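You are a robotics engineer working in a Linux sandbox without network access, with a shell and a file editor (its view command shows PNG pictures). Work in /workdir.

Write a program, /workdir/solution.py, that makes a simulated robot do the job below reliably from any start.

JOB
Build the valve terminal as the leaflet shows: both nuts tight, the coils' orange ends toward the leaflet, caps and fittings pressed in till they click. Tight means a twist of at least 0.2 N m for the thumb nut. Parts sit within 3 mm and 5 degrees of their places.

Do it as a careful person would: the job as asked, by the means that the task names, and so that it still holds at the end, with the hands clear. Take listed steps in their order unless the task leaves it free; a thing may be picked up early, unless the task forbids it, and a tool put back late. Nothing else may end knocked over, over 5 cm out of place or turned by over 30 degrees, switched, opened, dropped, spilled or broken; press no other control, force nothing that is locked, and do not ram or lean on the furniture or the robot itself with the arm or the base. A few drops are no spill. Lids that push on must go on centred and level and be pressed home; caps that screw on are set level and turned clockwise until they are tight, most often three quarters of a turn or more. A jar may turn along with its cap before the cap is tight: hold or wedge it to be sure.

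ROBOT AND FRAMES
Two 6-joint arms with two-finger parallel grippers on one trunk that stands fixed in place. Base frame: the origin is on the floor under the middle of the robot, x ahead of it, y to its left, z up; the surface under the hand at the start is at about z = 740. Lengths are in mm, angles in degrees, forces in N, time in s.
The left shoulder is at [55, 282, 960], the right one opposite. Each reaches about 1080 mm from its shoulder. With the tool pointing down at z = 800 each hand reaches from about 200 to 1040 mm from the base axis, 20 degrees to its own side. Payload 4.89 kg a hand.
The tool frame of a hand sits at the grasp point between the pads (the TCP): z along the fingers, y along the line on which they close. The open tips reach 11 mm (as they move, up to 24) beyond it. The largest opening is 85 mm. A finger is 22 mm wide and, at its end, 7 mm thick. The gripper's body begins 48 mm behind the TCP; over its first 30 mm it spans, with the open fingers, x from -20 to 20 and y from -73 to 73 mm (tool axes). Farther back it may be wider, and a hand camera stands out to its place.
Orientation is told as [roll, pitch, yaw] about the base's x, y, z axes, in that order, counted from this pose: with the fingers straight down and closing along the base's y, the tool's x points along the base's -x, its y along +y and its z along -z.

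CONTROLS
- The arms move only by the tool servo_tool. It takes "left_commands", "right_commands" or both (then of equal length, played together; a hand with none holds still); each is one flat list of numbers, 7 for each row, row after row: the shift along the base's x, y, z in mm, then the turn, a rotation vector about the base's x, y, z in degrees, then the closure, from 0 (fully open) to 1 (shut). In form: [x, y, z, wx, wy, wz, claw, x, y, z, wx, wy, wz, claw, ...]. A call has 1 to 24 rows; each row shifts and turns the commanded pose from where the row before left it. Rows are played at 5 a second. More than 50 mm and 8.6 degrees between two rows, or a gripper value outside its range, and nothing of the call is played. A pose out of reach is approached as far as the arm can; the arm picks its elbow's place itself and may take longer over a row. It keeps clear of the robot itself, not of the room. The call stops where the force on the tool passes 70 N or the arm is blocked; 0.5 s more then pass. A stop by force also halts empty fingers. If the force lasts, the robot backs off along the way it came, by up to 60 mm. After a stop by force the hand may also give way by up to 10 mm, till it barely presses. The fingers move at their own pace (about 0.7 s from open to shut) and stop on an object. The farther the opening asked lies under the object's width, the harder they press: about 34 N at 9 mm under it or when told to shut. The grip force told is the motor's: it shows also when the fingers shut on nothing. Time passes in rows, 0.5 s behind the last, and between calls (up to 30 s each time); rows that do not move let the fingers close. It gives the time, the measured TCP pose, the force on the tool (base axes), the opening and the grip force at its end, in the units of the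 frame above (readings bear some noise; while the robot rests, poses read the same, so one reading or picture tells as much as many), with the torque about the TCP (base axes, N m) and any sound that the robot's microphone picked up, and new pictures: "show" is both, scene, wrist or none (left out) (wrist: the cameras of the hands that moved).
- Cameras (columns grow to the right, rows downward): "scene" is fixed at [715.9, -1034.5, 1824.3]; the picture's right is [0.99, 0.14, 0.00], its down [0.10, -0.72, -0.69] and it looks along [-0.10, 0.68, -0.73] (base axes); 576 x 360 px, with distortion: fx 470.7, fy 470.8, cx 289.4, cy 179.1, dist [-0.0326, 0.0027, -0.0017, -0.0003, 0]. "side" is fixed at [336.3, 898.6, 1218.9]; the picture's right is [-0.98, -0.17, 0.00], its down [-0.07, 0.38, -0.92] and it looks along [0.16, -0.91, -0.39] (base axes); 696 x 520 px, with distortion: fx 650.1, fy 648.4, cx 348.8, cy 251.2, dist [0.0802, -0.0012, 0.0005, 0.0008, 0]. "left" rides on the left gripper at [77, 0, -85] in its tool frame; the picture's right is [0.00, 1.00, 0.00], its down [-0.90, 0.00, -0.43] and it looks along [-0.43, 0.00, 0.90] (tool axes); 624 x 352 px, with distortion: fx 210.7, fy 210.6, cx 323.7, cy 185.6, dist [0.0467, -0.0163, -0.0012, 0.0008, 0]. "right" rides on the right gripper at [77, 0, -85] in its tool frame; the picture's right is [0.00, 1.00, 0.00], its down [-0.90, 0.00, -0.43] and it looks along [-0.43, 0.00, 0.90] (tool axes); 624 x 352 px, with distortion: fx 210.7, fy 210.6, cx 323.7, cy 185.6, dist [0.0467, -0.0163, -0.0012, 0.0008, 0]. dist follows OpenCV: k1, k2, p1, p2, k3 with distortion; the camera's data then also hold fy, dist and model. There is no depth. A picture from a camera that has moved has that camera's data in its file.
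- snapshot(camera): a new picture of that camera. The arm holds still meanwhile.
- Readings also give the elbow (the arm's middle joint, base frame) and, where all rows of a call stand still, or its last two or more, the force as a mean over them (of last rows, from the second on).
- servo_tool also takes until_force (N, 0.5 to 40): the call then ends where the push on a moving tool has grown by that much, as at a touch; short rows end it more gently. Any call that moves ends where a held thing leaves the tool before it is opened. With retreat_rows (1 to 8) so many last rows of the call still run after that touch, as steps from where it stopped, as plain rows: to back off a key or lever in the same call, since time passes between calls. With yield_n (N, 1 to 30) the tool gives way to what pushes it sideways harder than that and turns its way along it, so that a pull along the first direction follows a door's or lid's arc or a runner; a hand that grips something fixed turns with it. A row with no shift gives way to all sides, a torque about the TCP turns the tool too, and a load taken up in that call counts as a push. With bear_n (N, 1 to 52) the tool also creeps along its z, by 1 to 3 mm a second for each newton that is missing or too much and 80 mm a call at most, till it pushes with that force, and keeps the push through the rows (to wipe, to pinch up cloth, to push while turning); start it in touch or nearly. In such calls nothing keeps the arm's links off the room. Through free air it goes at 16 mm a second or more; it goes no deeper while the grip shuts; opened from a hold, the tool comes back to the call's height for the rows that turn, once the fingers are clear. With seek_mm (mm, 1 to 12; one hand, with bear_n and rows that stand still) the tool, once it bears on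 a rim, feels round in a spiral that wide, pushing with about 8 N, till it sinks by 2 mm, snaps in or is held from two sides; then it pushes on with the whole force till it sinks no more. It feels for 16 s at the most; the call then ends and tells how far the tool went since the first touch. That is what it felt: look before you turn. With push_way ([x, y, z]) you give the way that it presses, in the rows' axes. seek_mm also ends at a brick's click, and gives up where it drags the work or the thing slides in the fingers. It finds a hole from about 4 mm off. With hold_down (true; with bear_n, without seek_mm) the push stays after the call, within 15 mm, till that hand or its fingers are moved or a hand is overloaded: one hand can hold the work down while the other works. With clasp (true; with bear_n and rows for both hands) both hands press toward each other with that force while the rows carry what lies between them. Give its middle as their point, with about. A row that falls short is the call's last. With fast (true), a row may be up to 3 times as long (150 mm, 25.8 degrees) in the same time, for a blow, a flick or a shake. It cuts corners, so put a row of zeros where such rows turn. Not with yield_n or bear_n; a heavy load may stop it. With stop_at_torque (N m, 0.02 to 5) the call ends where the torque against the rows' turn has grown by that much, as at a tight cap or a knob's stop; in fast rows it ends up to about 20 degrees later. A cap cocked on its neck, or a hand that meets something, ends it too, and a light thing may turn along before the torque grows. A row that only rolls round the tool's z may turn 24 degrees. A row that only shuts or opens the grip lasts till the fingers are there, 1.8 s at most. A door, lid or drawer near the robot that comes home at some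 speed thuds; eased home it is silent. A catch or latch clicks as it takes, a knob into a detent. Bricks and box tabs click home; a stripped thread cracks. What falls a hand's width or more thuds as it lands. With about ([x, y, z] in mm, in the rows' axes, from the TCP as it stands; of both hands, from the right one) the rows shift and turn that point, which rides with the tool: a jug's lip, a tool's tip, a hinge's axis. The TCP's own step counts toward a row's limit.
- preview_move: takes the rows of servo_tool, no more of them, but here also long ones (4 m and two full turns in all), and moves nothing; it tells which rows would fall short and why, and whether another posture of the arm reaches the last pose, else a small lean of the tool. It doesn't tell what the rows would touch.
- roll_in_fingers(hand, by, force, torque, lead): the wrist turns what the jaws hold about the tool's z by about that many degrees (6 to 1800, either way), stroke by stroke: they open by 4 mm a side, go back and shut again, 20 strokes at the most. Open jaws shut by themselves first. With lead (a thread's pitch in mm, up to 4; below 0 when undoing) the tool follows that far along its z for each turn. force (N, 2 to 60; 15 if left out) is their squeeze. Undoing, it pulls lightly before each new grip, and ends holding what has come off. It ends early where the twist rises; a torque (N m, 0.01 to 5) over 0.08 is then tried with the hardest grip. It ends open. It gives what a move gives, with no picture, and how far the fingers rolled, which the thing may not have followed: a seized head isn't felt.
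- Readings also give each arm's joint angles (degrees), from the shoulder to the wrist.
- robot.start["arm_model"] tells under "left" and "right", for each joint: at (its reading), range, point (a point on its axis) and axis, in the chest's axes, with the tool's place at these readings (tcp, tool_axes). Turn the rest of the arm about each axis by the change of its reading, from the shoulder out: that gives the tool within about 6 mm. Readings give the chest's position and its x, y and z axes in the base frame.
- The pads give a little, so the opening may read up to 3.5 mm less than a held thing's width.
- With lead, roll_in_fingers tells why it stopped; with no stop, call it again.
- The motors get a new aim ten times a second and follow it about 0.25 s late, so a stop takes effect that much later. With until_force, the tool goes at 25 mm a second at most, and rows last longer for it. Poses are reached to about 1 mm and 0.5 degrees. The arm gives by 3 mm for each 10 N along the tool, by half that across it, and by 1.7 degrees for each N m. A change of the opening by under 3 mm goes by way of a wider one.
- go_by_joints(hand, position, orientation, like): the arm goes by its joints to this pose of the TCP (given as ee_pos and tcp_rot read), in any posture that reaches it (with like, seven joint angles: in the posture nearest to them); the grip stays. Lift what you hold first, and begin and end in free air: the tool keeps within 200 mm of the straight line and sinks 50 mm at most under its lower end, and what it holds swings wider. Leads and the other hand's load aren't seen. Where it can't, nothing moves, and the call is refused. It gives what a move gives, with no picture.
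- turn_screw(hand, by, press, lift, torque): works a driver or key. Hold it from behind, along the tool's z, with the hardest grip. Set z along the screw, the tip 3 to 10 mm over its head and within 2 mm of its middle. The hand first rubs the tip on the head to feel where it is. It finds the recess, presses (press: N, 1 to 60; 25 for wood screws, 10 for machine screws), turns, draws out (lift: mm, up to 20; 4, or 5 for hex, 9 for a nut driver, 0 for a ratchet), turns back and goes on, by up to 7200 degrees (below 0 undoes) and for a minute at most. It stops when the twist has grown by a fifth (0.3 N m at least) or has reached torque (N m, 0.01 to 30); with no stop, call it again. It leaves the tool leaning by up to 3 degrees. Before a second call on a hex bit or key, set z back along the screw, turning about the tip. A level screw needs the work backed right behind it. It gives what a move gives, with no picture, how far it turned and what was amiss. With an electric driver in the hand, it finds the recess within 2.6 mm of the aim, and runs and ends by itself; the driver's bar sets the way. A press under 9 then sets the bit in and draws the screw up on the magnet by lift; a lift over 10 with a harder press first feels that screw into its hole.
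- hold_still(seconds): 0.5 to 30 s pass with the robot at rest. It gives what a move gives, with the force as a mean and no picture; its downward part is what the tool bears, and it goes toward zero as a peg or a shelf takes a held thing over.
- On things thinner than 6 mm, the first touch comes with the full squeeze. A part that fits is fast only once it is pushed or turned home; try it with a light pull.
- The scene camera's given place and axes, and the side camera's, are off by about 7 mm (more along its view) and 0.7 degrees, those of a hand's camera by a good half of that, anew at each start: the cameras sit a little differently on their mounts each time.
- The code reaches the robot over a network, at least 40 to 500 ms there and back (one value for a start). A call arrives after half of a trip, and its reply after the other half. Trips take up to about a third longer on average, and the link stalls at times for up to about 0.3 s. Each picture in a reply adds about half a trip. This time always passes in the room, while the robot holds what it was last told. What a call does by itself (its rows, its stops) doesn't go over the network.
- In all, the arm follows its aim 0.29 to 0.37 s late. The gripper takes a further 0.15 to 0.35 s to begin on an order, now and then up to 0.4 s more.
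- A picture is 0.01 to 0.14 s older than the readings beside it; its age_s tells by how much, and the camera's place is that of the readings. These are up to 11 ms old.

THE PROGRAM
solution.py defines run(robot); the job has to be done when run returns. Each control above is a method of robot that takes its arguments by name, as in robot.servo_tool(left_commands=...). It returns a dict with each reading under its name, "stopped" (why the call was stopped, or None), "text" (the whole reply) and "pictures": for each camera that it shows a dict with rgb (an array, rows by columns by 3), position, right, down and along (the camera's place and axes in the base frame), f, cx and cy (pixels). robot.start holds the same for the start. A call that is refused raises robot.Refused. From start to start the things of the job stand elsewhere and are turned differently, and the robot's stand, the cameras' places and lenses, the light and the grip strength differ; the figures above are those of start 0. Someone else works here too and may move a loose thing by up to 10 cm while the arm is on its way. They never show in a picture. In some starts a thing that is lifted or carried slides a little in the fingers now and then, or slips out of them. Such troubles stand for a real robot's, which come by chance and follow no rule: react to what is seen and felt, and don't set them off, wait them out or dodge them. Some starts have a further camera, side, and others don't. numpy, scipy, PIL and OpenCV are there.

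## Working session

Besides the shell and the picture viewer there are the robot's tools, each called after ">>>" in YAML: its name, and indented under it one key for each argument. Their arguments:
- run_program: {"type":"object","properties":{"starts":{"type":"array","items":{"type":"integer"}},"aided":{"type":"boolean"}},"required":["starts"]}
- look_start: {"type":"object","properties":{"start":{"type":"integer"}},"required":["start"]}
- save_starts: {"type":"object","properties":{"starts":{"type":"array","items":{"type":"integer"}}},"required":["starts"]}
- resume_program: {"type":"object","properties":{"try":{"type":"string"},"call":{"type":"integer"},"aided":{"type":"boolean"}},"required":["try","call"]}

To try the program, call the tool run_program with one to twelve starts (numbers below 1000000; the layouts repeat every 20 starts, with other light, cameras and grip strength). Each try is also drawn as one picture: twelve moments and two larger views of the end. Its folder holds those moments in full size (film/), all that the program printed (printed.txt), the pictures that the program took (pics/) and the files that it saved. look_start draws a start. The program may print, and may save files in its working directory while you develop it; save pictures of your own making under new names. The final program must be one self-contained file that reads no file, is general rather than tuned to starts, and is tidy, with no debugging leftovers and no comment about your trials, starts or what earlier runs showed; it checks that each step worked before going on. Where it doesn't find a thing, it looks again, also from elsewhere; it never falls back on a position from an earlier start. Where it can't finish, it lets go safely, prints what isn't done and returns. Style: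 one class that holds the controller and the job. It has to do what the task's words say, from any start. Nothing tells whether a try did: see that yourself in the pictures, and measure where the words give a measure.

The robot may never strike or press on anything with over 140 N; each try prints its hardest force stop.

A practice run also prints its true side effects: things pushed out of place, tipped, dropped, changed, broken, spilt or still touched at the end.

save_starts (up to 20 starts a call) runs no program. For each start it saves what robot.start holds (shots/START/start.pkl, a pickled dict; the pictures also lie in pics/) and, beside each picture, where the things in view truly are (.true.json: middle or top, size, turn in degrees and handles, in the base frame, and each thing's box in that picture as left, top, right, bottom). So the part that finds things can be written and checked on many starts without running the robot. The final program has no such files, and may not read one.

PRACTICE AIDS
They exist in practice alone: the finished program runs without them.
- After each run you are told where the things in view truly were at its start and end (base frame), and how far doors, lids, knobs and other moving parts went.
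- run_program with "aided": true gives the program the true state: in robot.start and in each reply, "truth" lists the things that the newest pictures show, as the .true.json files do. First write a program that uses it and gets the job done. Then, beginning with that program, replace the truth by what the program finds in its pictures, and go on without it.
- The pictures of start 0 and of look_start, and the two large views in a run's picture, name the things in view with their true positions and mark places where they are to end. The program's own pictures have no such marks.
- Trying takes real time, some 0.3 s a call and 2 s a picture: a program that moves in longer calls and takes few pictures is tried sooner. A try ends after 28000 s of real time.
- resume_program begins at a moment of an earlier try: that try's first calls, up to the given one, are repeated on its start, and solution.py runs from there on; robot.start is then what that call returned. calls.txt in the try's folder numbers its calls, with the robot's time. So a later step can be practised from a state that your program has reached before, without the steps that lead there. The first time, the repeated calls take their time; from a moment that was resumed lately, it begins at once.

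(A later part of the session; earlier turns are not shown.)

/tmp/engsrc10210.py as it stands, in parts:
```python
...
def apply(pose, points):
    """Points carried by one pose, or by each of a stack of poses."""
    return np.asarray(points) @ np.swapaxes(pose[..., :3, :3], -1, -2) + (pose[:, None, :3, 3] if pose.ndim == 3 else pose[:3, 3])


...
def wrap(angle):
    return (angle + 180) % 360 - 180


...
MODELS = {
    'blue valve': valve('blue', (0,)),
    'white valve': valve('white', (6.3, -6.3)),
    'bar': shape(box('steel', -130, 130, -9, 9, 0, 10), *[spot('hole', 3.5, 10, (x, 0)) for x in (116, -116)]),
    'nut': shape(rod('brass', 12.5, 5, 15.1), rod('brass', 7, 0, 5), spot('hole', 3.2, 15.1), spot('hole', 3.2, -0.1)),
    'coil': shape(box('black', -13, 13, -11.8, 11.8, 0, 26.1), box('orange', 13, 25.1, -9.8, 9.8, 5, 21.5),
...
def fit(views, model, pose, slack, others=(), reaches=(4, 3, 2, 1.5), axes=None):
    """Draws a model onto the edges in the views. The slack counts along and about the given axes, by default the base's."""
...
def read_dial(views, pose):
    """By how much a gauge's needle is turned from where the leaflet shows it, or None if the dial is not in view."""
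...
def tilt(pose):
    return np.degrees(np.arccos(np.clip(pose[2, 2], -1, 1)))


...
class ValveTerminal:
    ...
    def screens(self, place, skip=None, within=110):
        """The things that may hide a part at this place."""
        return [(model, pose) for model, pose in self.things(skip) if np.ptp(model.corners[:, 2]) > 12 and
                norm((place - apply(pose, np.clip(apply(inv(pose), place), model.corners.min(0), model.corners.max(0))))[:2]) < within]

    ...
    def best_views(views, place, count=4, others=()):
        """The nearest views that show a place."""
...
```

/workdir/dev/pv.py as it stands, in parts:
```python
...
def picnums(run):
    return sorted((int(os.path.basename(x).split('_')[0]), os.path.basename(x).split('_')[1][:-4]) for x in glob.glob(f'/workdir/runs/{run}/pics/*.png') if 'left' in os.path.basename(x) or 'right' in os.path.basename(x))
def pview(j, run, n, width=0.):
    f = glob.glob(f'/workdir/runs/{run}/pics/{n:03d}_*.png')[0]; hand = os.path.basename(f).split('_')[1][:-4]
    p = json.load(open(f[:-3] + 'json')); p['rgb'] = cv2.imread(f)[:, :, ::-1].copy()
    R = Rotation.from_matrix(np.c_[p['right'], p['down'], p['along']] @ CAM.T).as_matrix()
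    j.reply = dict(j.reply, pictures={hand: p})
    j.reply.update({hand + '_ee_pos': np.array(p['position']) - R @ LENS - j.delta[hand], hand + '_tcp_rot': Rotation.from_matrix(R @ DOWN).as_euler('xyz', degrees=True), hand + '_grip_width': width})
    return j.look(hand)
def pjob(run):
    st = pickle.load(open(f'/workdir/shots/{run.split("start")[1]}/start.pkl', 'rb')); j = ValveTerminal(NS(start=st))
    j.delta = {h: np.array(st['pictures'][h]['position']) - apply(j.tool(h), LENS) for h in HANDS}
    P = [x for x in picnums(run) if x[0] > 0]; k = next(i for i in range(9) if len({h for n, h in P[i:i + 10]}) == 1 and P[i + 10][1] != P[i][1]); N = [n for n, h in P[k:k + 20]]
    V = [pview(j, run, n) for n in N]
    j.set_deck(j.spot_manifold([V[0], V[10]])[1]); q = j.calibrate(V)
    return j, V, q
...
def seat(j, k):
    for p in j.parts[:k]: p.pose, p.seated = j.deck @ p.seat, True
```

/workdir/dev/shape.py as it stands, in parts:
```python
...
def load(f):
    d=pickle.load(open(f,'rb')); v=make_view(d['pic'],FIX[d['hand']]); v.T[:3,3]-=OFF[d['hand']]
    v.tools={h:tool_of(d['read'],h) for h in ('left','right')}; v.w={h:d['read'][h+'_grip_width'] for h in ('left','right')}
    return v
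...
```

```bash
cd /workdir && cat > dev/t33.py <<'E'
# measured offsets of the fittings from their seats, from the last inspection pictures
exec(open('/workdir/dev/pv.py').read())
for s in sys.argv[2:]:
    run=f'{sys.argv[1]}_start{s}'; j,V,q=pjob(run); seat(j,19)
    W=[pview(j,run,n) for n,h in picnums(run)[-9:]]; out=[]
    for p in j.parts[15:]:
        o=j.screens(p.pose[:3,3],p); B=j.best_views(W,apply(p.pose,(0,0,40)),4)
        pose,share=fit(B,MODELS[p.kind],p.pose,[3,3,4,4,4,0.1],o); d=(pose-p.pose)[:3,3]
        nd=read_dial(B,pose) if p.kind=='gauge' else None
        out.append('%s xy%.1f z%+.1f t%.1f s%.2f%s'%(p.kind[:3],norm(d[:2]),d[2],tilt(pose),share,'' if nd is None else ' needle%+d'%wrap(nd)))
    print(s,'q%.2f'%q,' | '.join(out),flush=True)
E
export OMP_NUM_THREADS=1; python3 dev/t33.py 028 301 302 304 305 306 308 > tmp/o1.txt 2>&1 & python3 dev/t33.py 028 309 311 312 313 317 318 > tmp/o2.txt 2>&1; wait; cat tmp/o1.txt tmp/o2.txt
python3 - <<'E'
import glob,os,json,numpy as np
for s in (306,312,313,317):
    f=sorted([x for x in glob.glob(f'/workdir/runs/028_start{s}/pics/*.json') if 'left' in os.path.basename(x) or 'right' in os.path.basename(x)],key=lambda x:int(os.path.basename(x).split('_')[0]))
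    P=[(os.path.basename(x)[:-5],np.round(json.load(open(x))['position']).astype(int).tolist()) for x in f]
    hi=[i for i,(n,p) in enumerate(P) if p[2]>995 and i>25]
    print(s,P[hi[0]-13:hi[0]-3])
E
```

```text
301 q0.83 sil xy0.1 z+1.3 t0.8 s0.70 | sil xy0.5 z+1.6 t0.3 s0.66 | gau xy0.3 z+1.0 t0.8 s0.58 needle+1 | gre xy0.4 z+0.9 t0.4 s0.46
302 q0.83 sil xy0.6 z+1.0 t0.8 s0.70 | sil xy0.3 z+1.0 t0.3 s0.65 | gau xy0.3 z+0.3 t0.6 s0.61 needle+0 | gre xy0.1 z+0.7 t0.3 s0.59
304 q0.83 sil xy0.3 z+1.3 t0.9 s0.69 | sil xy0.3 z+1.4 t0.1 s0.62 | gau xy0.8 z+0.8 t1.0 s0.61 needle+0 | gre xy0.1 z+1.2 t1.9 s0.58
305 q0.75 sil xy0.3 z+1.4 t0.7 s0.69 | sil xy0.3 z+1.4 t0.4 s0.65 | gau xy1.1 z+1.2 t1.5 s0.62 needle+0 | gre xy0.1 z+0.7 t0.6 s0.63
306 q0.73 sil xy0.1 z+1.6 t0.4 s0.66 | sil xy0.5 z+1.7 t0.7 s0.65 | gau xy0.2 z+1.0 t0.6 s0.55 needle-1 | gre xy0.2 z+1.2 t0.1 s0.57
308 q0.82 sil xy0.4 z+1.5 t0.6 s0.60 | sil xy0.2 z+1.6 t0.4 s0.66 | gau xy1.0 z+1.1 t1.3 s0.62 needle-1 | gre xy0.2 z+0.6 t1.2 s0.61
309 q0.76 sil xy0.6 z+1.2 t0.6 s0.62 | sil xy0.2 z+1.2 t0.2 s0.61 | gau xy0.6 z+0.7 t0.6 s0.59 needle+1 | gre xy0.1 z+0.9 t2.0 s0.57
311 q0.80 sil xy0.4 z+1.5 t0.3 s0.66 | sil xy0.5 z+1.9 t0.4 s0.63 | gau xy0.4 z+0.8 t0.9 s0.59 needle+0 | gre xy0.3 z+0.6 t1.4 s0.59
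312 q0.75 sil xy0.1 z+1.3 t0.2 s0.69 | sil xy0.3 z+1.4 t0.4 s0.64 | gau xy0.9 z+1.3 t1.2 s0.54 needle+0 | gre xy0.2 z+0.6 t0.9 s0.57
313 q0.76 sil xy0.3 z+1.2 t0.1 s0.70 | sil xy0.3 z+1.3 t0.0 s0.60 | gau xy0.3 z+0.4 t0.6 s0.56 needle-1 | gre xy0.2 z+0.8 t0.5 s0.51
317 q0.82 sil xy0.5 z+1.1 t0.5 s0.69 | sil xy0.0 z+1.1 t0.2 s0.67 | gau xy0.5 z+1.2 t0.4 s0.58 needle+1 | gre xy0.1 z+1.6 t0.5 s0.60
318 q0.74 sil xy0.3 z+1.3 t0.5 s0.69 | sil xy0.1 z+1.4 t0.2 s0.67 | gau xy0.2 z+0.6 t0.7 s0.58 needle+0 | gre xy0.3 z+0.5 t0.2 s0.59
306 [('337_right', [546, 15, 950]), ('346_right', [546, 14, 967]), ('347_right', [532, -396, 929]), ('354_right', [546, -35, 958]), ('363_right', [545, -36, 973]), ('364_right', [353, -338, 921]), ('372_right', [359, -356, 974]), ('373_right', [436, -421, 972]), ('375_right', [440, -287, 972]), ('376_right', [613, -60, 982])]
312 [('340_right', [545, -36, 950]), ('349_right', [550, -32, 967]), ('356_right', [553, -35, 973]), ('357_right', [635, -100, 972]), ('359_right', [635, 36, 974]), ('362_left', [489, -213, 922]), ('371_right', [347, -213, 972]), ('373_right', [425, -280, 974]), ('375_right', [426, -145, 974]), ('376_right', [613, -60, 982])]
313 [('150_right', [636, -137, 966]), ('151_right', [431, -76, 918]), ('161_right', [592, -9, 977]), ('162_right', [660, 46, 971]), ('163_right', [590, -108, 973]), ('165_right', [660, -52, 974]), ('166_right', [426, -34, 975]), ('167_right', [507, -103, 973]), ('169_right', [507, 33, 972]), ('170_right', [665, -57, 982])]
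317 [('163_right', [584, -189, 967]), ('164_right', [779, -388, 921]), ('170_right', [516, -35, 944]), ('184_right', [516, -36, 984]), ('223_right', [545, -61, 978]), ('224_right', [659, -108, 927]), ('226_right', [664, -86, 973]), ('227_right', [743, -154, 973]), ('229_right', [743, -17, 973]), ('230_right', [616, -111, 983])]
```

```bash
cd /workdir && python3 - <<'E'
import glob,os,cv2,numpy as np
rows=[]
for s,ns in ((306,(364,372,373)),(312,(362,371,373)),(313,(151,166,167))):
    ims=[]
    for n in ns:
        f=glob.glob(f'runs/028_start{s}/pics/{n}_*.png')[0]; im=cv2.imread(f)[60:300,170:490]; im=(255*(im/255)**.75).astype(np.uint8); im=cv2.resize(im,None,fx=1.5,fy=1.5,interpolation=cv2.INTER_CUBIC)
        cv2.putText(im,f'{s} '+os.path.basename(f),(4,18),0,.6,(0,0,255),2); ims.append(im)
    rows.append(np.hstack(ims))
cv2.imwrite('tmp/a.png',np.vstack(rows))
E
```

```text
(no output)
```

View /workdir/tmp/a.png

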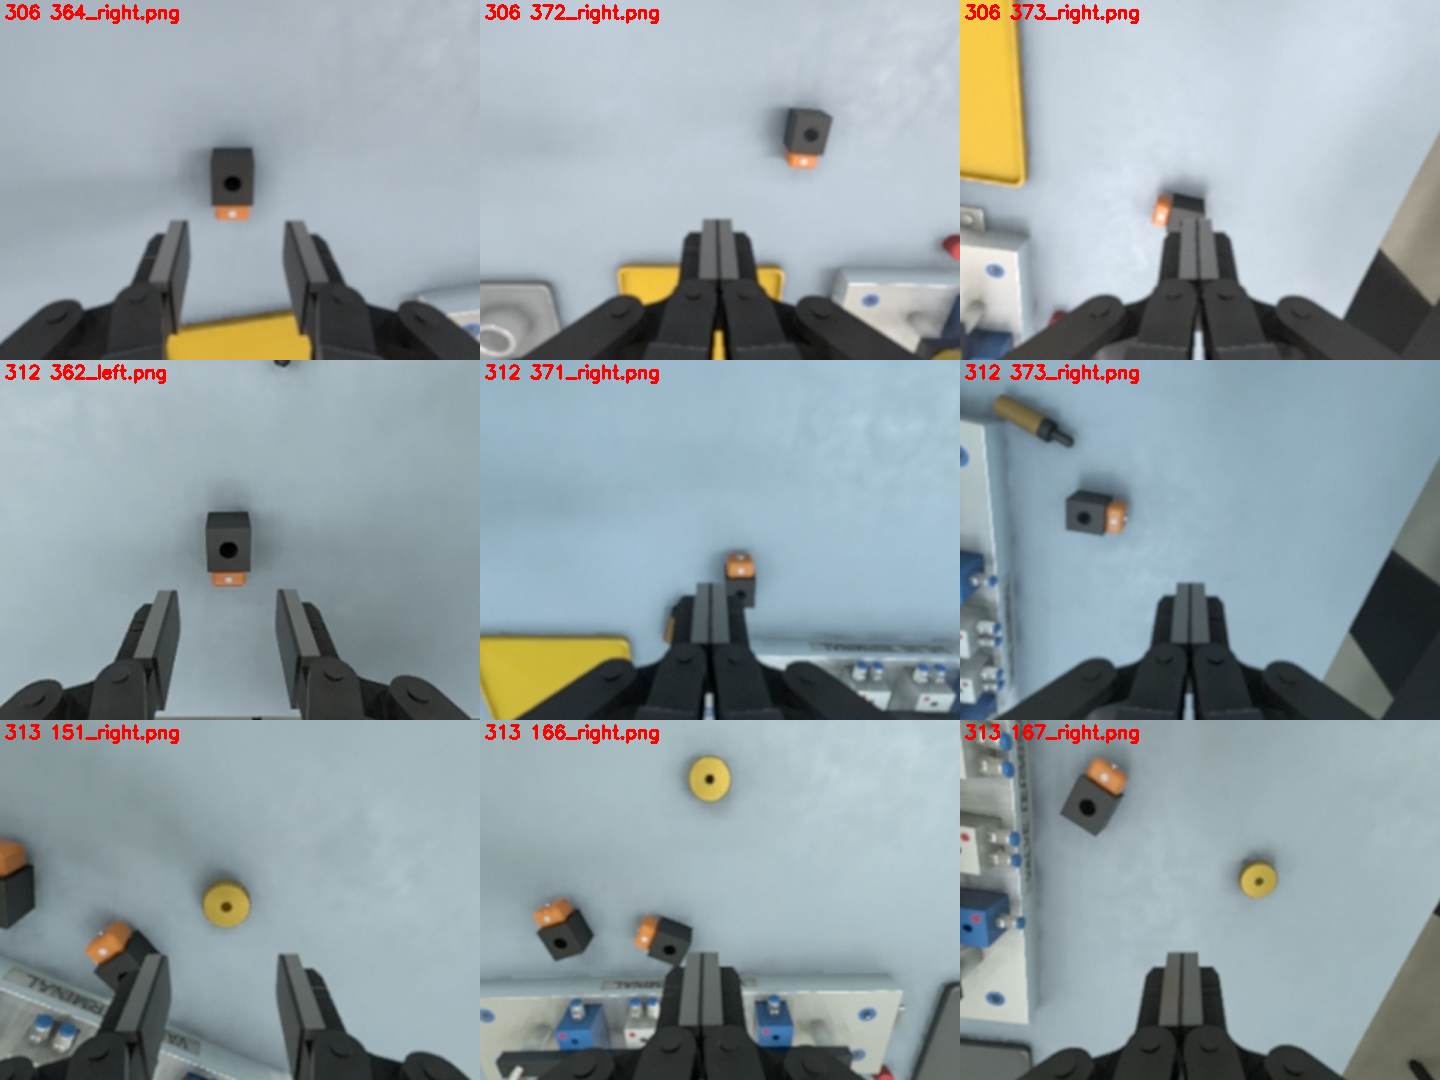

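```bash
cd /workdir && python3 dev/build.py dev drop=2 late=1 limit=3300
```

```text
1867 lines
```

>>> run_program:
  starts: [400,403,404,405,407,408,409,410,414,415,416,419]
  aided: true

```text
start 400: the program ran to its end; ended at 1908 s after 649 calls; force stops 0; side effects: none; picture: runs/030_start400/film.png
truly, at the start (base frame, mm): blue solenoid valve middle [582.0, 278.0, 776.0], turned -90.0 degrees; solenoid coil middle [579.0, -382.0, 757.0], turned -171.0 degrees; white solenoid valve middle [382.0, 173.0, 772.0], turned 15.0 degrees; solenoid coil middle [538.0, -471.0, 753.0], turned 66.0 degrees; white solenoid valve middle [700.0, 246.0, 776.0], turned 103.0 degrees; solenoid coil middle [384.0, -253.0, 753.0], turned 72.0 degrees; blue solenoid valve middle [521.0, 390.0, 772.0], turned 39.0 degrees; solenoid coil middle [446.0, -486.0, 753.0], turned -146.0 degrees; clamp bar middle [619.0, -81.0, 745.0], turned -84.0 degrees; red coil cap middle [633.0, 92.0, 747.0], turned -11.0 degrees; red coil cap middle [633.0, 138.0, 747.0], turned 161.0 degrees; red coil cap middle [428.0, -189.0, 747.0], turned -126.0 degrees; red coil cap middle [433.0, -35.0, 747.0], turned -33.0 degrees; thumb nut middle [636.0, -249.0, 747.0], turned -180.0 degrees; thumb nut middle [728.0, -226.0, 751.0], turned -147.0 degrees; exhaust silencer middle [786.0, -371.0, 765.0], turned -48.0 degrees
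truly, at the end (base frame, mm): blue solenoid valve middle [541.0, 15.0, 796.0], turned -89.0 degrees; solenoid coil middle [580.0, 15.0, 805.0], turned -90.0 degrees; white solenoid valve middle [542.0, -35.0, 796.0], turned -90.0 degrees; solenoid coil middle [580.0, -86.0, 805.0], turned -90.0 degrees; white solenoid valve middle [542.0, -85.0, 796.0], turned -90.0 degrees; solenoid coil middle [580.0, -136.0, 805.0], turned -90.0 degrees; blue solenoid valve middle [542.0, -135.0, 796.0], turned -90.0 degrees; solenoid coil middle [580.0, -35.0, 805.0], turned -89.0 degrees; clamp bar middle [535.0, -59.0, 797.0], turned -90.0 degrees; red coil cap middle [574.0, -86.0, 825.0], turned -12.0 degrees; red coil cap middle [574.0, -135.0, 825.0], turned -117.0 degrees; red coil cap middle [574.0, -35.0, 825.0], turned -115.0 degrees; red coil cap middle [573.0, 16.0, 825.0], turned -28.0 degrees; thumb nut middle [536.0, 56.0, 810.0], turned -176.0 degrees; thumb nut middle [536.0, -176.0, 810.0], turned -153.0 degrees; exhaust silencer middle [524.0, 96.0, 775.0], turned 50.0 degrees
Trouble: the cap was dropped for practice.
Trouble: the green fitting was dropped for practice.
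The valve terminal is built.

start 403: the program ran to its end; ended at 2427 s after 733 calls; force stops 0; side effects: none; picture: runs/030_start403/film.png
truly, at the start (base frame, mm): blue solenoid valve middle [683.0, 366.0, 772.0], turned -65.0 degrees; solenoid coil middle [631.0, -339.0, 757.0], turned 77.0 degrees; white solenoid valve middle [435.0, -24.0, 772.0], turned 105.0 degrees; solenoid coil middle [452.0, -439.0, 753.0], turned -96.0 degrees; white solenoid valve middle [813.0, 214.0, 772.0], turned 176.0 degrees; solenoid coil middle [843.0, -457.0, 753.0], turned 74.0 degrees; blue solenoid valve middle [530.0, 208.0, 776.0], turned 175.0 degrees; solenoid coil middle [445.0, -320.0, 753.0], turned -74.0 degrees; clamp bar middle [613.0, -98.0, 745.0], turned -92.0 degrees; red coil cap middle [694.0, -95.0, 751.0], turned -127.0 degrees; red coil cap middle [750.0, -8.0, 751.0], turned 91.0 degrees; red coil cap middle [705.0, -261.0, 747.0], turned 124.0 degrees; red coil cap middle [811.0, -326.0, 747.0], turned -34.0 degrees; thumb nut middle [486.0, -165.0, 747.0], turned -164.0 degrees; thumb nut middle [352.0, -90.0, 747.0], turned 94.0 degrees; exhaust silencer middle [745.0, -310.0, 769.0], turned -90.0 degrees
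truly, at the end (base frame, mm): blue solenoid valve middle [542.0, 15.0, 796.0], turned -90.0 degrees; solenoid coil middle [580.0, -86.0, 805.0], turned -91.0 degrees; white solenoid valve middle [542.0, -85.0, 796.0], turned -91.0 degrees; solenoid coil middle [580.0, -35.0, 805.0], turned -90.0 degrees; white solenoid valve middle [542.0, -35.0, 796.0], turned -90.0 degrees; solenoid coil middle [580.0, -136.0, 805.0], turned -90.0 degrees; blue solenoid valve middle [542.0, -135.0, 796.0], turned -91.0 degrees; solenoid coil middle [580.0, 16.0, 805.0], turned -90.0 degrees; clamp bar middle [536.0, -60.0, 797.0], turned -90.0 degrees; red coil cap middle [574.0, -86.0, 825.0], turned -112.0 degrees; red coil cap middle [574.0, -36.0, 825.0], turned -176.0 degrees; red coil cap middle [574.0, -136.0, 825.0], turned 115.0 degrees; red coil cap middle [574.0, 15.0, 825.0], turned -41.0 degrees; thumb nut middle [535.0, -176.0, 810.0], turned -180.0 degrees; thumb nut middle [536.0, 56.0, 810.0], turned 59.0 degrees; exhaust silencer middle [572.0, 96.0, 775.0], turned -62.0 degrees
Trouble: the cap was dropped for practice.
Trouble: there is no room to set the cap down as it is now held.
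Trouble: the silencer was dropped for practice.
The valve terminal is built.

start 404: the program ran to its end; ended at 2024 s after 693 calls; force stops 0; side effects: none; picture: runs/030_start404/film.png
truly, at the start (base frame, mm): blue solenoid valve middle [444.0, -83.0, 772.0], turned -16.0 degrees; solenoid coil middle [411.0, -343.0, 753.0], turned 33.0 degrees; white solenoid valve middle [602.0, 306.0, 772.0], turned 180.0 degrees; solenoid coil middle [851.0, -470.0, 753.0], turned -94.0 degrees; white solenoid valve middle [838.0, 257.0, 772.0], turned 72.0 degrees; solenoid coil middle [353.0, -488.0, 753.0], turned 177.0 degrees; blue solenoid valve middle [421.0, 60.0, 772.0], turned -163.0 degrees; solenoid coil middle [397.0, -251.0, 753.0], turned 115.0 degrees; clamp bar middle [613.0, -244.0, 745.0], turned -91.0 degrees; red coil cap middle [816.0, 76.0, 747.0], turned -111.0 degrees; red coil cap middle [732.0, -168.0, 751.0], turned -51.0 degrees; red coil cap middle [716.0, -64.0, 751.0], turned 24.0 degrees; red coil cap middle [677.0, -212.0, 747.0], turned 162.0 degrees; thumb nut middle [718.0, -258.0, 751.0], turned 84.0 degrees; thumb nut middle [740.0, -121.0, 751.0], turned -27.0 degrees; exhaust silencer middle [793.0, -421.0, 765.0], turned -61.0 degrees
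truly, at the end (base frame, mm): blue solenoid valve middle [542.0, -84.0, 796.0], turned -89.0 degrees; solenoid coil middle [580.0, -186.0, 805.0], turned -91.0 degrees; white solenoid valve middle [542.0, -135.0, 796.0], turned -90.0 degrees; solenoid coil middle [580.0, -84.0, 805.0], turned -89.0 degrees; white solenoid valve middle [542.0, -185.0, 796.0], turned -91.0 degrees; solenoid coil middle [580.0, -236.0, 805.0], turned -90.0 degrees; blue solenoid valve middle [542.0, -235.0, 796.0], turned -90.0 degrees; solenoid coil middle [580.0, -136.0, 805.0], turned -90.0 degrees; clamp bar middle [536.0, -160.0, 797.0], turned -90.0 degrees; red coil cap middle [574.0, -235.0, 825.0], turned -34.0 degrees; red coil cap middle [574.0, -84.0, 825.0], turned -123.0 degrees; red coil cap middle [574.0, -135.0, 825.0], turned 43.0 degrees; red coil cap middle [574.0, -186.0, 825.0], turned 173.0 degrees; thumb nut middle [536.0, -44.0, 810.0], turned 85.0 degrees; thumb nut middle [536.0, -276.0, 810.0], turned -68.0 degrees; exhaust silencer middle [524.0, -4.0, 775.0], turned 56.0 degrees
Trouble: the cap was dropped for practice.
Trouble: there is no room to set the cap down as it is now held.
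Trouble: the gauge was dropped for practice.
The valve terminal is built.

start 405: the program ran to its end; ended at 2945 s after 1013 calls; force stops 0; side effects: none; picture: runs/030_start405/film.png
truly, at the start (base frame, mm): blue solenoid valve middle [861.0, 383.0, 772.0], turned 155.0 degrees; solenoid coil middle [666.0, -460.0, 753.0], turned -58.0 degrees; white solenoid valve middle [682.0, 212.0, 776.0], turned -90.0 degrees; solenoid coil middle [748.0, -306.0, 757.0], turned 123.0 degrees; white solenoid valve middle [674.0, 394.0, 772.0], turned 25.0 degrees; solenoid coil middle [546.0, -428.0, 753.0], turned 158.0 degrees; blue solenoid valve middle [503.0, 49.0, 772.0], turned 25.0 degrees; solenoid coil middle [935.0, -302.0, 753.0], turned 131.0 degrees; clamp bar middle [739.0, -60.0, 745.0], turned -90.0 degrees; red coil cap middle [707.0, 13.0, 747.0], turned -164.0 degrees; red coil cap middle [814.0, 10.0, 751.0], turned 165.0 degrees; red coil cap middle [531.0, -92.0, 747.0], turned -130.0 degrees; red coil cap middle [808.0, -194.0, 751.0], turned -99.0 degrees; thumb nut middle [819.0, 89.0, 751.0], turned 71.0 degrees; thumb nut middle [716.0, -229.0, 747.0], turned 162.0 degrees; exhaust silencer middle [585.0, -201.0, 765.0], turned 51.0 degrees
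truly, at the end (base frame, mm): blue solenoid valve middle [642.0, -135.0, 796.0], turned -90.0 degrees; solenoid coil middle [680.0, 14.0, 805.0], turned -89.0 degrees; white solenoid valve middle [642.0, -35.0, 796.0], turned -90.0 degrees; solenoid coil middle [680.0, -84.0, 805.0], turned -89.0 degrees; white solenoid valve middle [642.0, -85.0, 796.0], turned -89.0 degrees; solenoid coil middle [681.0, -35.0, 805.0], turned -90.0 degrees; blue solenoid valve middle [642.0, 15.0, 796.0], turned -91.0 degrees; solenoid coil middle [680.0, -135.0, 805.0], turned -90.0 degrees; clamp bar middle [636.0, -60.0, 797.0], turned -90.0 degrees; red coil cap middle [674.0, -135.0, 825.0], turned -124.0 degrees; red coil cap middle [674.0, -84.0, 825.0], turned 161.0 degrees; red coil cap middle [674.0, 15.0, 825.0], turned 5.0 degrees; red coil cap middle [674.0, -35.0, 825.0], turned -150.0 degrees; thumb nut middle [636.0, 56.0, 810.0], turned 33.0 degrees; thumb nut middle [635.0, -176.0, 810.0], turned 150.0 degrees; exhaust silencer middle [672.0, 96.0, 775.0], turned 74.0 degrees
Trouble: the cap was dropped for practice.
Trouble: the green fitting was dropped for practice.
Trouble: there is no room to set the green fitting down as it is now held.
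Trouble: the green fitting does not go onto its seat.
Trouble: the green fitting is not where it was put.
The valve terminal is built.

start 407: the program ran to its end; ended at 2228 s after 754 calls; force stops 0; side effects: none; picture: runs/030_start407/film.png
truly, at the start (base frame, mm): blue solenoid valve middle [614.0, 525.0, 772.0], turned 146.0 degrees; solenoid coil middle [401.0, -95.0, 753.0], turned -61.0 degrees; white solenoid valve middle [575.0, 357.0, 776.0], turned 23.0 degrees; solenoid coil middle [613.0, -176.0, 753.0], turned 99.0 degrees; white solenoid valve middle [809.0, 471.0, 772.0], turned 159.0 degrees; solenoid coil middle [507.0, -169.0, 753.0], turned -162.0 degrees; blue solenoid valve middle [670.0, 353.0, 776.0], turned 68.0 degrees; solenoid coil middle [727.0, -370.0, 753.0], turned 94.0 degrees; clamp bar middle [685.0, 39.0, 745.0], turned -87.0 degrees; red coil cap middle [794.0, 297.0, 747.0], turned -119.0 degrees; red coil cap middle [747.0, -36.0, 751.0], turned 156.0 degrees; red coil cap middle [525.0, 75.0, 747.0], turned 30.0 degrees; red coil cap middle [746.0, 12.0, 751.0], turned -173.0 degrees; thumb nut middle [477.0, 112.0, 747.0], turned 113.0 degrees; thumb nut middle [520.0, 25.0, 747.0], turned 95.0 degrees; exhaust silencer middle [889.0, -180.0, 765.0], turned -163.0 degrees
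truly, at the end (base frame, mm): blue solenoid valve middle [592.0, 115.0, 796.0], turned -90.0 degrees; solenoid coil middle [630.0, 66.0, 805.0], turned -90.0 degrees; white solenoid valve middle [592.0, 65.0, 796.0], turned -89.0 degrees; solenoid coil middle [630.0, -35.0, 805.0], turned -89.0 degrees; white solenoid valve middle [592.0, 15.0, 796.0], turned -90.0 degrees; solenoid coil middle [630.0, 115.0, 805.0], turned -90.0 degrees; blue solenoid valve middle [592.0, -35.0, 796.0], turned -90.0 degrees; solenoid coil middle [630.0, 14.0, 805.0], turned -90.0 degrees; clamp bar middle [585.0, 41.0, 797.0], turned -90.0 degrees; red coil cap middle [624.0, -35.0, 825.0], turned -91.0 degrees; red coil cap middle [624.0, 14.0, 825.0], turned 114.0 degrees; red coil cap middle [624.0, 115.0, 825.0], turned 21.0 degrees; red coil cap middle [624.0, 65.0, 825.0], turned 175.0 degrees; thumb nut middle [585.0, 156.0, 810.0], turned 96.0 degrees; thumb nut middle [586.0, -76.0, 810.0], turned 61.0 degrees; exhaust silencer middle [622.0, 196.0, 775.0], turned -177.0 degrees
Trouble: the cap was dropped for practice.
Trouble: there is no room to set the cap down as it is now held.
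Trouble: the silencer slipped out of the fingers.
The valve terminal is built.

start 408: the program ran to its end; ended at 1471 s after 302 calls; force stops 0; side effects: none; picture: runs/030_start408/film.png
truly, at the start (base frame, mm): blue solenoid valve middle [593.0, 200.0, 776.0], turned -89.0 degrees; solenoid coil middle [651.0, -437.0, 757.0], turned 97.0 degrees; white solenoid valve middle [668.0, 138.0, 776.0], turned -76.0 degrees; solenoid coil middle [377.0, -249.0, 753.0], turned -173.0 degrees; white solenoid valve middle [504.0, 220.0, 772.0], turned 1.0 degrees; solenoid coil middle [854.0, -358.0, 753.0], turned -128.0 degrees; blue solenoid valve middle [689.0, 339.0, 772.0], turned 86.0 degrees; solenoid coil middle [596.0, -517.0, 753.0], turned 135.0 degrees; clamp bar middle [688.0, -95.0, 745.0], turned -90.0 degrees; red coil cap middle [792.0, 14.0, 751.0], turned -45.0 degrees; red coil cap middle [793.0, -97.0, 751.0], turned 75.0 degrees; red coil cap middle [499.0, -8.0, 747.0], turned 154.0 degrees; red coil cap middle [407.0, -169.0, 747.0], turned -23.0 degrees; thumb nut middle [520.0, -200.0, 747.0], turned -131.0 degrees; thumb nut middle [474.0, -134.0, 747.0], turned 47.0 degrees; exhaust silencer middle [654.0, -274.0, 765.0], turned 109.0 degrees
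truly, at the end (base frame, mm): blue solenoid valve middle [592.0, -35.0, 796.0], turned -90.0 degrees; solenoid coil middle [651.0, -437.0, 757.0], turned 97.0 degrees; white solenoid valve middle [668.0, 138.0, 776.0], turned -76.0 degrees; solenoid coil middle [377.0, -249.0, 753.0], turned -173.0 degrees; white solenoid valve middle [504.0, 220.0, 772.0], turned 1.0 degrees; solenoid coil middle [854.0, -358.0, 753.0], turned -128.0 degrees; blue solenoid valve middle [689.0, 339.0, 772.0], turned 86.0 degrees; solenoid coil middle [596.0, -517.0, 753.0], turned 135.0 degrees; clamp bar middle [688.0, -95.0, 745.0], turned -90.0 degrees; red coil cap middle [792.0, 14.0, 751.0], turned -45.0 degrees; red coil cap middle [793.0, -97.0, 751.0], turned 75.0 degrees; red coil cap middle [499.0, -8.0, 747.0], turned 154.0 degrees; red coil cap middle [407.0, -169.0, 747.0], turned -23.0 degrees; thumb nut middle [520.0, -200.0, 747.0], turned -131.0 degrees; thumb nut middle [474.0, -134.0, 747.0], turned 47.0 degrees; exhaust silencer middle [654.0, -274.0, 765.0], turned 109.0 degrees
Trouble: the white valve is not where it was.
Trouble: no white valve is to be seen.
DEV STOP

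start 409: the program ran to its end; ended at 1864 s after 603 calls; force stops 0; side effects: none; picture: runs/030_start409/film.png
truly, at the start (base frame, mm): blue solenoid valve middle [975.0, 106.0, 772.0], turned -178.0 degrees; solenoid coil middle [569.0, -580.0, 753.0], turned 49.0 degrees; white solenoid valve middle [686.0, 167.0, 776.0], turned 141.0 degrees; solenoid coil middle [496.0, -133.0, 753.0], turned 177.0 degrees; white solenoid valve middle [733.0, 315.0, 772.0], turned -76.0 degrees; solenoid coil middle [677.0, -474.0, 757.0], turned 79.0 degrees; blue solenoid valve middle [832.0, 138.0, 776.0], turned -22.0 degrees; solenoid coil middle [733.0, -478.0, 757.0], turned -73.0 degrees; clamp bar middle [739.0, -117.0, 745.0], turned 93.0 degrees; red coil cap middle [561.0, -21.0, 747.0], turned -158.0 degrees; red coil cap middle [793.0, -100.0, 751.0], turned 21.0 degrees; red coil cap middle [557.0, -69.0, 747.0], turned 54.0 degrees; red coil cap middle [551.0, -149.0, 747.0], turned -131.0 degrees; thumb nut middle [934.0, -478.0, 747.0], turned -96.0 degrees; thumb nut middle [955.0, -583.0, 747.0], turned -180.0 degrees; exhaust silencer middle [762.0, -573.0, 765.0], turned -130.0 degrees
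truly, at the end (base frame, mm): blue solenoid valve middle [642.0, -235.0, 796.0], turned -88.0 degrees; solenoid coil middle [681.0, -234.0, 805.0], turned -90.0 degrees; white solenoid valve middle [643.0, -185.0, 796.0], turned -90.0 degrees; solenoid coil middle [680.0, -135.0, 805.0], turned -90.0 degrees; white solenoid valve middle [642.0, -135.0, 796.0], turned -90.0 degrees; solenoid coil middle [681.0, -185.0, 805.0], turned -90.0 degrees; blue solenoid valve middle [642.0, -85.0, 796.0], turned -90.0 degrees; solenoid coil middle [680.0, -85.0, 805.0], turned -90.0 degrees; clamp bar middle [635.0, -160.0, 797.0], turned 90.0 degrees; red coil cap middle [674.0, -135.0, 825.0], turned 180.0 degrees; red coil cap middle [674.0, -234.0, 825.0], turned -90.0 degrees; red coil cap middle [675.0, -185.0, 825.0], turned 51.0 degrees; red coil cap middle [674.0, -85.0, 825.0], turned -131.0 degrees; thumb nut middle [636.0, -44.0, 810.0], turned -107.0 degrees; thumb nut middle [636.0, -276.0, 810.0], turned 174.0 degrees; exhaust silencer middle [624.0, -4.0, 775.0], turned 41.0 degrees
Trouble: the cap was dropped for practice.
Trouble: the silencer was dropped for practice.
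The valve terminal is built.

start 410: the program ran to its end; ended at 1896 s after 657 calls; force stops 0; side effects: none; picture: runs/030_start410/film.png
truly, at the start (base frame, mm): blue solenoid valve middle [604.0, 217.0, 776.0], turned 90.0 degrees; solenoid coil middle [597.0, -402.0, 757.0], turned 120.0 degrees; white solenoid valve middle [404.0, 77.0, 772.0], turned 63.0 degrees; solenoid coil middle [677.0, -459.0, 757.0], turned -119.0 degrees; white solenoid valve middle [563.0, 371.0, 772.0], turned 97.0 degrees; solenoid coil middle [661.0, -395.0, 757.0], turned 34.0 degrees; blue solenoid valve middle [730.0, 154.0, 776.0], turned 137.0 degrees; solenoid coil middle [445.0, -187.0, 753.0], turned 0.0 degrees; clamp bar middle [666.0, -101.0, 745.0], turned -94.0 degrees; red coil cap middle [892.0, 161.0, 747.0], turned -154.0 degrees; red coil cap middle [439.0, -16.0, 747.0], turned 29.0 degrees; red coil cap middle [678.0, 61.0, 747.0], turned 47.0 degrees; red coil cap middle [781.0, -207.0, 751.0], turned -106.0 degrees; thumb nut middle [595.0, -328.0, 747.0], turned -146.0 degrees; thumb nut middle [370.0, -143.0, 747.0], turned -169.0 degrees; exhaust silencer middle [365.0, -396.0, 765.0], turned -114.0 degrees
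truly, at the end (base frame, mm): blue solenoid valve middle [592.0, -185.0, 796.0], turned -91.0 degrees; solenoid coil middle [630.0, -185.0, 805.0], turned -90.0 degrees; white solenoid valve middle [592.0, -85.0, 796.0], turned -91.0 degrees; solenoid coil middle [630.0, -35.0, 805.0], turned -89.0 degrees; white solenoid valve middle [592.0, -135.0, 796.0], turned -90.0 degrees; solenoid coil middle [630.0, -136.0, 805.0], turned -91.0 degrees; blue solenoid valve middle [592.0, -35.0, 796.0], turned -89.0 degrees; solenoid coil middle [631.0, -85.0, 805.0], turned -89.0 degrees; clamp bar middle [585.0, -111.0, 797.0], turned -90.0 degrees; red coil cap middle [624.0, -186.0, 825.0], turned -152.0 degrees; red coil cap middle [624.0, -34.0, 825.0], turned 26.0 degrees; red coil cap middle [624.0, -135.0, 825.0], turned 73.0 degrees; red coil cap middle [624.0, -85.0, 825.0], turned -93.0 degrees; thumb nut middle [585.0, -226.0, 810.0], turned 104.0 degrees; thumb nut middle [586.0, 6.0, 810.0], turned 177.0 degrees; exhaust silencer middle [622.0, 46.0, 775.0], turned -84.0 degrees
Trouble: the cap was dropped for practice.
Trouble: the silencer was dropped for practice.
The valve terminal is built.

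start 414: the program ran to its end; ended at 1845 s after 648 calls; force stops 0; side effects: none; picture: runs/030_start414/film.png
truly, at the start (base frame, mm): blue solenoid valve middle [433.0, 34.0, 772.0], turned -68.0 degrees; solenoid coil middle [496.0, -85.0, 753.0], turned 11.0 degrees; white solenoid valve middle [638.0, 324.0, 776.0], turned 176.0 degrees; solenoid coil middle [622.0, -368.0, 757.0], turned 17.0 degrees; white solenoid valve middle [775.0, 418.0, 772.0], turned 147.0 degrees; solenoid coil middle [441.0, -334.0, 753.0], turned -87.0 degrees; blue solenoid valve middle [569.0, 439.0, 772.0], turned 133.0 degrees; solenoid coil middle [414.0, -195.0, 753.0], turned 0.0 degrees; clamp bar middle [673.0, -10.0, 745.0], turned -89.0 degrees; red coil cap middle [554.0, 187.0, 747.0], turned -145.0 degrees; red coil cap middle [778.0, 1.0, 751.0], turned 121.0 degrees; red coil cap middle [664.0, 151.0, 747.0], turned -46.0 degrees; red coil cap middle [791.0, -186.0, 751.0], turned 176.0 degrees; thumb nut middle [787.0, -38.0, 751.0], turned 174.0 degrees; thumb nut middle [914.0, -304.0, 747.0], turned -24.0 degrees; exhaust silencer middle [534.0, -155.0, 765.0], turned -4.0 degrees
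truly, at the end (base frame, mm): blue solenoid valve middle [592.0, 65.0, 796.0], turned -90.0 degrees; solenoid coil middle [631.0, -34.0, 805.0], turned -89.0 degrees; white solenoid valve middle [592.0, 15.0, 796.0], turned -90.0 degrees; solenoid coil middle [631.0, -85.0, 805.0], turned -90.0 degrees; white solenoid valve middle [592.0, -35.0, 796.0], turned -90.0 degrees; solenoid coil middle [631.0, 15.0, 805.0], turned -90.0 degrees; blue solenoid valve middle [592.0, -85.0, 796.0], turned -90.0 degrees; solenoid coil middle [630.0, 65.0, 805.0], turned -90.0 degrees; clamp bar middle [586.0, -10.0, 797.0], turned -90.0 degrees; red coil cap middle [624.0, -34.0, 825.0], turned -178.0 degrees; red coil cap middle [624.0, 15.0, 825.0], turned 32.0 degrees; red coil cap middle [624.0, 65.0, 825.0], turned -67.0 degrees; red coil cap middle [624.0, -85.0, 825.0], turned 45.0 degrees; thumb nut middle [585.0, -126.0, 810.0], turned 117.0 degrees; thumb nut middle [586.0, 106.0, 810.0], turned -18.0 degrees; exhaust silencer middle [574.0, 146.0, 775.0], turned -27.0 degrees
Trouble: the cap was dropped for practice.
Trouble: the silencer was dropped for practice.
The valve terminal is built.

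start 415: the program ran to its end; ended at 1697 s after 608 calls; force stops 0; side effects: none; picture: runs/030_start415/film.png
truly, at the start (base frame, mm): blue solenoid valve middle [608.0, 128.0, 776.0], turned 178.0 degrees; solenoid coil middle [570.0, -408.0, 757.0], turned 97.0 degrees; white solenoid valve middle [449.0, -49.0, 772.0], turned -81.0 degrees; solenoid coil middle [506.0, -367.0, 753.0], turned -37.0 degrees; white solenoid valve middle [707.0, 108.0, 776.0], turned 20.0 degrees; solenoid coil middle [440.0, -520.0, 753.0], turned 10.0 degrees; blue solenoid valve middle [532.0, 282.0, 772.0], turned -97.0 degrees; solenoid coil middle [607.0, -568.0, 753.0], turned -113.0 degrees; clamp bar middle [632.0, -189.0, 745.0], turned -92.0 degrees; red coil cap middle [640.0, -3.0, 747.0], turned -8.0 degrees; red coil cap middle [712.0, -266.0, 751.0], turned 111.0 degrees; red coil cap middle [730.0, -303.0, 751.0], turned 14.0 degrees; red coil cap middle [475.0, -98.0, 747.0], turned 117.0 degrees; thumb nut middle [667.0, -356.0, 747.0], turned -102.0 degrees; thumb nut middle [362.0, -152.0, 747.0], turned -9.0 degrees; exhaust silencer middle [819.0, -509.0, 765.0], turned 60.0 degrees
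truly, at the end (base frame, mm): blue solenoid valve middle [542.0, -235.0, 796.0], turned -90.0 degrees; solenoid coil middle [580.0, -235.0, 805.0], turned -90.0 degrees; white solenoid valve middle [542.0, -134.0, 796.0], turned -89.0 degrees; solenoid coil middle [580.0, -134.0, 805.0], turned -89.0 degrees; white solenoid valve middle [542.0, -185.0, 796.0], turned -89.0 degrees; solenoid coil middle [580.0, -185.0, 805.0], turned -91.0 degrees; blue solenoid valve middle [542.0, -85.0, 796.0], turned -90.0 degrees; solenoid coil middle [580.0, -85.0, 805.0], turned -90.0 degrees; clamp bar middle [536.0, -159.0, 797.0], turned -90.0 degrees; red coil cap middle [574.0, -85.0, 825.0], turned -16.0 degrees; red coil cap middle [574.0, -185.0, 825.0], turned 123.0 degrees; red coil cap middle [574.0, -134.0, 825.0], turned 46.0 degrees; red coil cap middle [574.0, -235.0, 825.0], turned 114.0 degrees; thumb nut middle [536.0, -276.0, 810.0], turned -154.0 degrees; thumb nut middle [536.0, -44.0, 810.0], turned -26.0 degrees; exhaust silencer middle [524.0, -4.0, 775.0], turned -175.0 degrees
Trouble: the cap was dropped for practice.
Trouble: the gauge was dropped for practice.
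The valve terminal is built.

start 416: the program ran to its end; ended at 1937 s after 701 calls; force stops 0; side effects: none; picture: runs/030_start416/film.png
truly, at the start (base frame, mm): blue solenoid valve middle [640.0, 398.0, 772.0], turned -65.0 degrees; solenoid coil middle [637.0, -394.0, 757.0], turned 127.0 degrees; white solenoid valve middle [869.0, 246.0, 772.0], turned 71.0 degrees; solenoid coil middle [411.0, -253.0, 753.0], turned 117.0 degrees; white solenoid valve middle [681.0, 275.0, 776.0], turned 61.0 degrees; solenoid coil middle [507.0, -168.0, 753.0], turned 127.0 degrees; blue solenoid valve middle [749.0, 215.0, 776.0], turned -89.0 degrees; solenoid coil middle [954.0, -332.0, 753.0], turned 45.0 degrees; clamp bar middle [687.0, -68.0, 745.0], turned -94.0 degrees; red coil cap middle [748.0, 417.0, 747.0], turned 6.0 degrees; red coil cap middle [743.0, -64.0, 751.0], turned -7.0 degrees; red coil cap middle [691.0, 123.0, 747.0], turned 171.0 degrees; red coil cap middle [508.0, 50.0, 747.0], turned 39.0 degrees; thumb nut middle [677.0, -238.0, 747.0], turned -21.0 degrees; thumb nut middle [751.0, -17.0, 751.0], turned -43.0 degrees; exhaust silencer middle [641.0, -475.0, 765.0], turned 17.0 degrees
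truly, at the end (base frame, mm): blue solenoid valve middle [593.0, 15.0, 796.0], turned -90.0 degrees; solenoid coil middle [631.0, -85.0, 805.0], turned -90.0 degrees; white solenoid valve middle [592.0, -85.0, 796.0], turned -90.0 degrees; solenoid coil middle [630.0, -35.0, 805.0], turned -90.0 degrees; white solenoid valve middle [592.0, -35.0, 796.0], turned -90.0 degrees; solenoid coil middle [631.0, 15.0, 805.0], turned -90.0 degrees; blue solenoid valve middle [592.0, -135.0, 796.0], turned -89.0 degrees; solenoid coil middle [631.0, -135.0, 805.0], turned -90.0 degrees; clamp bar middle [585.0, -60.0, 797.0], turned -90.0 degrees; red coil cap middle [624.0, -35.0, 825.0], turned -41.0 degrees; red coil cap middle [624.0, -134.0, 825.0], turned -112.0 degrees; red coil cap middle [624.0, -85.0, 825.0], turned 87.0 degrees; red coil cap middle [625.0, 15.0, 825.0], turned 102.0 degrees; thumb nut middle [585.0, 56.0, 810.0], turned -21.0 degrees; thumb nut middle [585.0, -176.0, 810.0], turned -54.0 degrees; exhaust silencer middle [622.0, 96.0, 775.0], turned 80.0 degrees
Trouble: the cap was dropped for practice.
Trouble: the silencer was dropped for practice.
The valve terminal is built.

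start 419: the program ran to its end; ended at 2422 s after 671 calls; force stops 0; side effects: none; picture: runs/030_start419/film.png
truly, at the start (base frame, mm): blue solenoid valve middle [662.0, 331.0, 772.0], turned 88.0 degrees; solenoid coil middle [453.0, -209.0, 753.0], turned 66.0 degrees; white solenoid valve middle [629.0, 159.0, 776.0], turned -91.0 degrees; solenoid coil middle [429.0, -456.0, 753.0], turned 30.0 degrees; white solenoid valve middle [656.0, 229.0, 776.0], turned -70.0 degrees; solenoid coil middle [677.0, -429.0, 757.0], turned -104.0 degrees; blue solenoid valve middle [806.0, 324.0, 772.0], turned 54.0 degrees; solenoid coil middle [493.0, -398.0, 753.0], turned -103.0 degrees; clamp bar middle [676.0, -119.0, 745.0], turned -88.0 degrees; red coil cap middle [493.0, 53.0, 747.0], turned 22.0 degrees; red coil cap middle [650.0, -303.0, 747.0], turned 123.0 degrees; red coil cap middle [457.0, -107.0, 747.0], turned -51.0 degrees; red coil cap middle [773.0, -44.0, 751.0], turned -156.0 degrees; thumb nut middle [797.0, -303.0, 749.0], turned 120.0 degrees; thumb nut middle [779.0, -183.0, 751.0], turned -152.0 degrees; exhaust silencer middle [866.0, -402.0, 765.0], turned -40.0 degrees
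truly, at the end (base frame, mm): blue solenoid valve middle [592.0, -185.0, 796.0], turned -90.0 degrees; solenoid coil middle [630.0, -135.0, 805.0], turned -90.0 degrees; white solenoid valve middle [592.0, -85.0, 796.0], turned -90.0 degrees; solenoid coil middle [630.0, -185.0, 805.0], turned -90.0 degrees; white solenoid valve middle [592.0, -135.0, 796.0], turned -90.0 degrees; solenoid coil middle [630.0, -85.0, 805.0], turned -90.0 degrees; blue solenoid valve middle [592.0, -35.0, 796.0], turned -90.0 degrees; solenoid coil middle [630.0, -35.0, 805.0], turned -90.0 degrees; clamp bar middle [586.0, -109.0, 797.0], turned -90.0 degrees; red coil cap middle [624.0, -185.0, 825.0], turned 103.0 degrees; red coil cap middle [624.0, -135.0, 825.0], turned -166.0 degrees; red coil cap middle [624.0, -35.0, 825.0], turned -44.0 degrees; red coil cap middle [624.0, -85.0, 825.0], turned -163.0 degrees; thumb nut middle [586.0, -226.0, 810.0], turned 43.0 degrees; thumb nut middle [585.0, 6.0, 810.0], turned -149.0 degrees; exhaust silencer middle [622.0, 46.0, 775.0], turned -9.0 degrees
Trouble: the bar could not be taken.
Trouble: the bar could not be taken.
Trouble: the cap was dropped for practice.
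Trouble: the silencer was dropped for practice.
Trouble: the silencer cannot be gripped where it is.
DEV STOP
```

```bash
cd /workdir && cp tmp/solution_v8_clean.py solution.py
```

```text
(no output)
```

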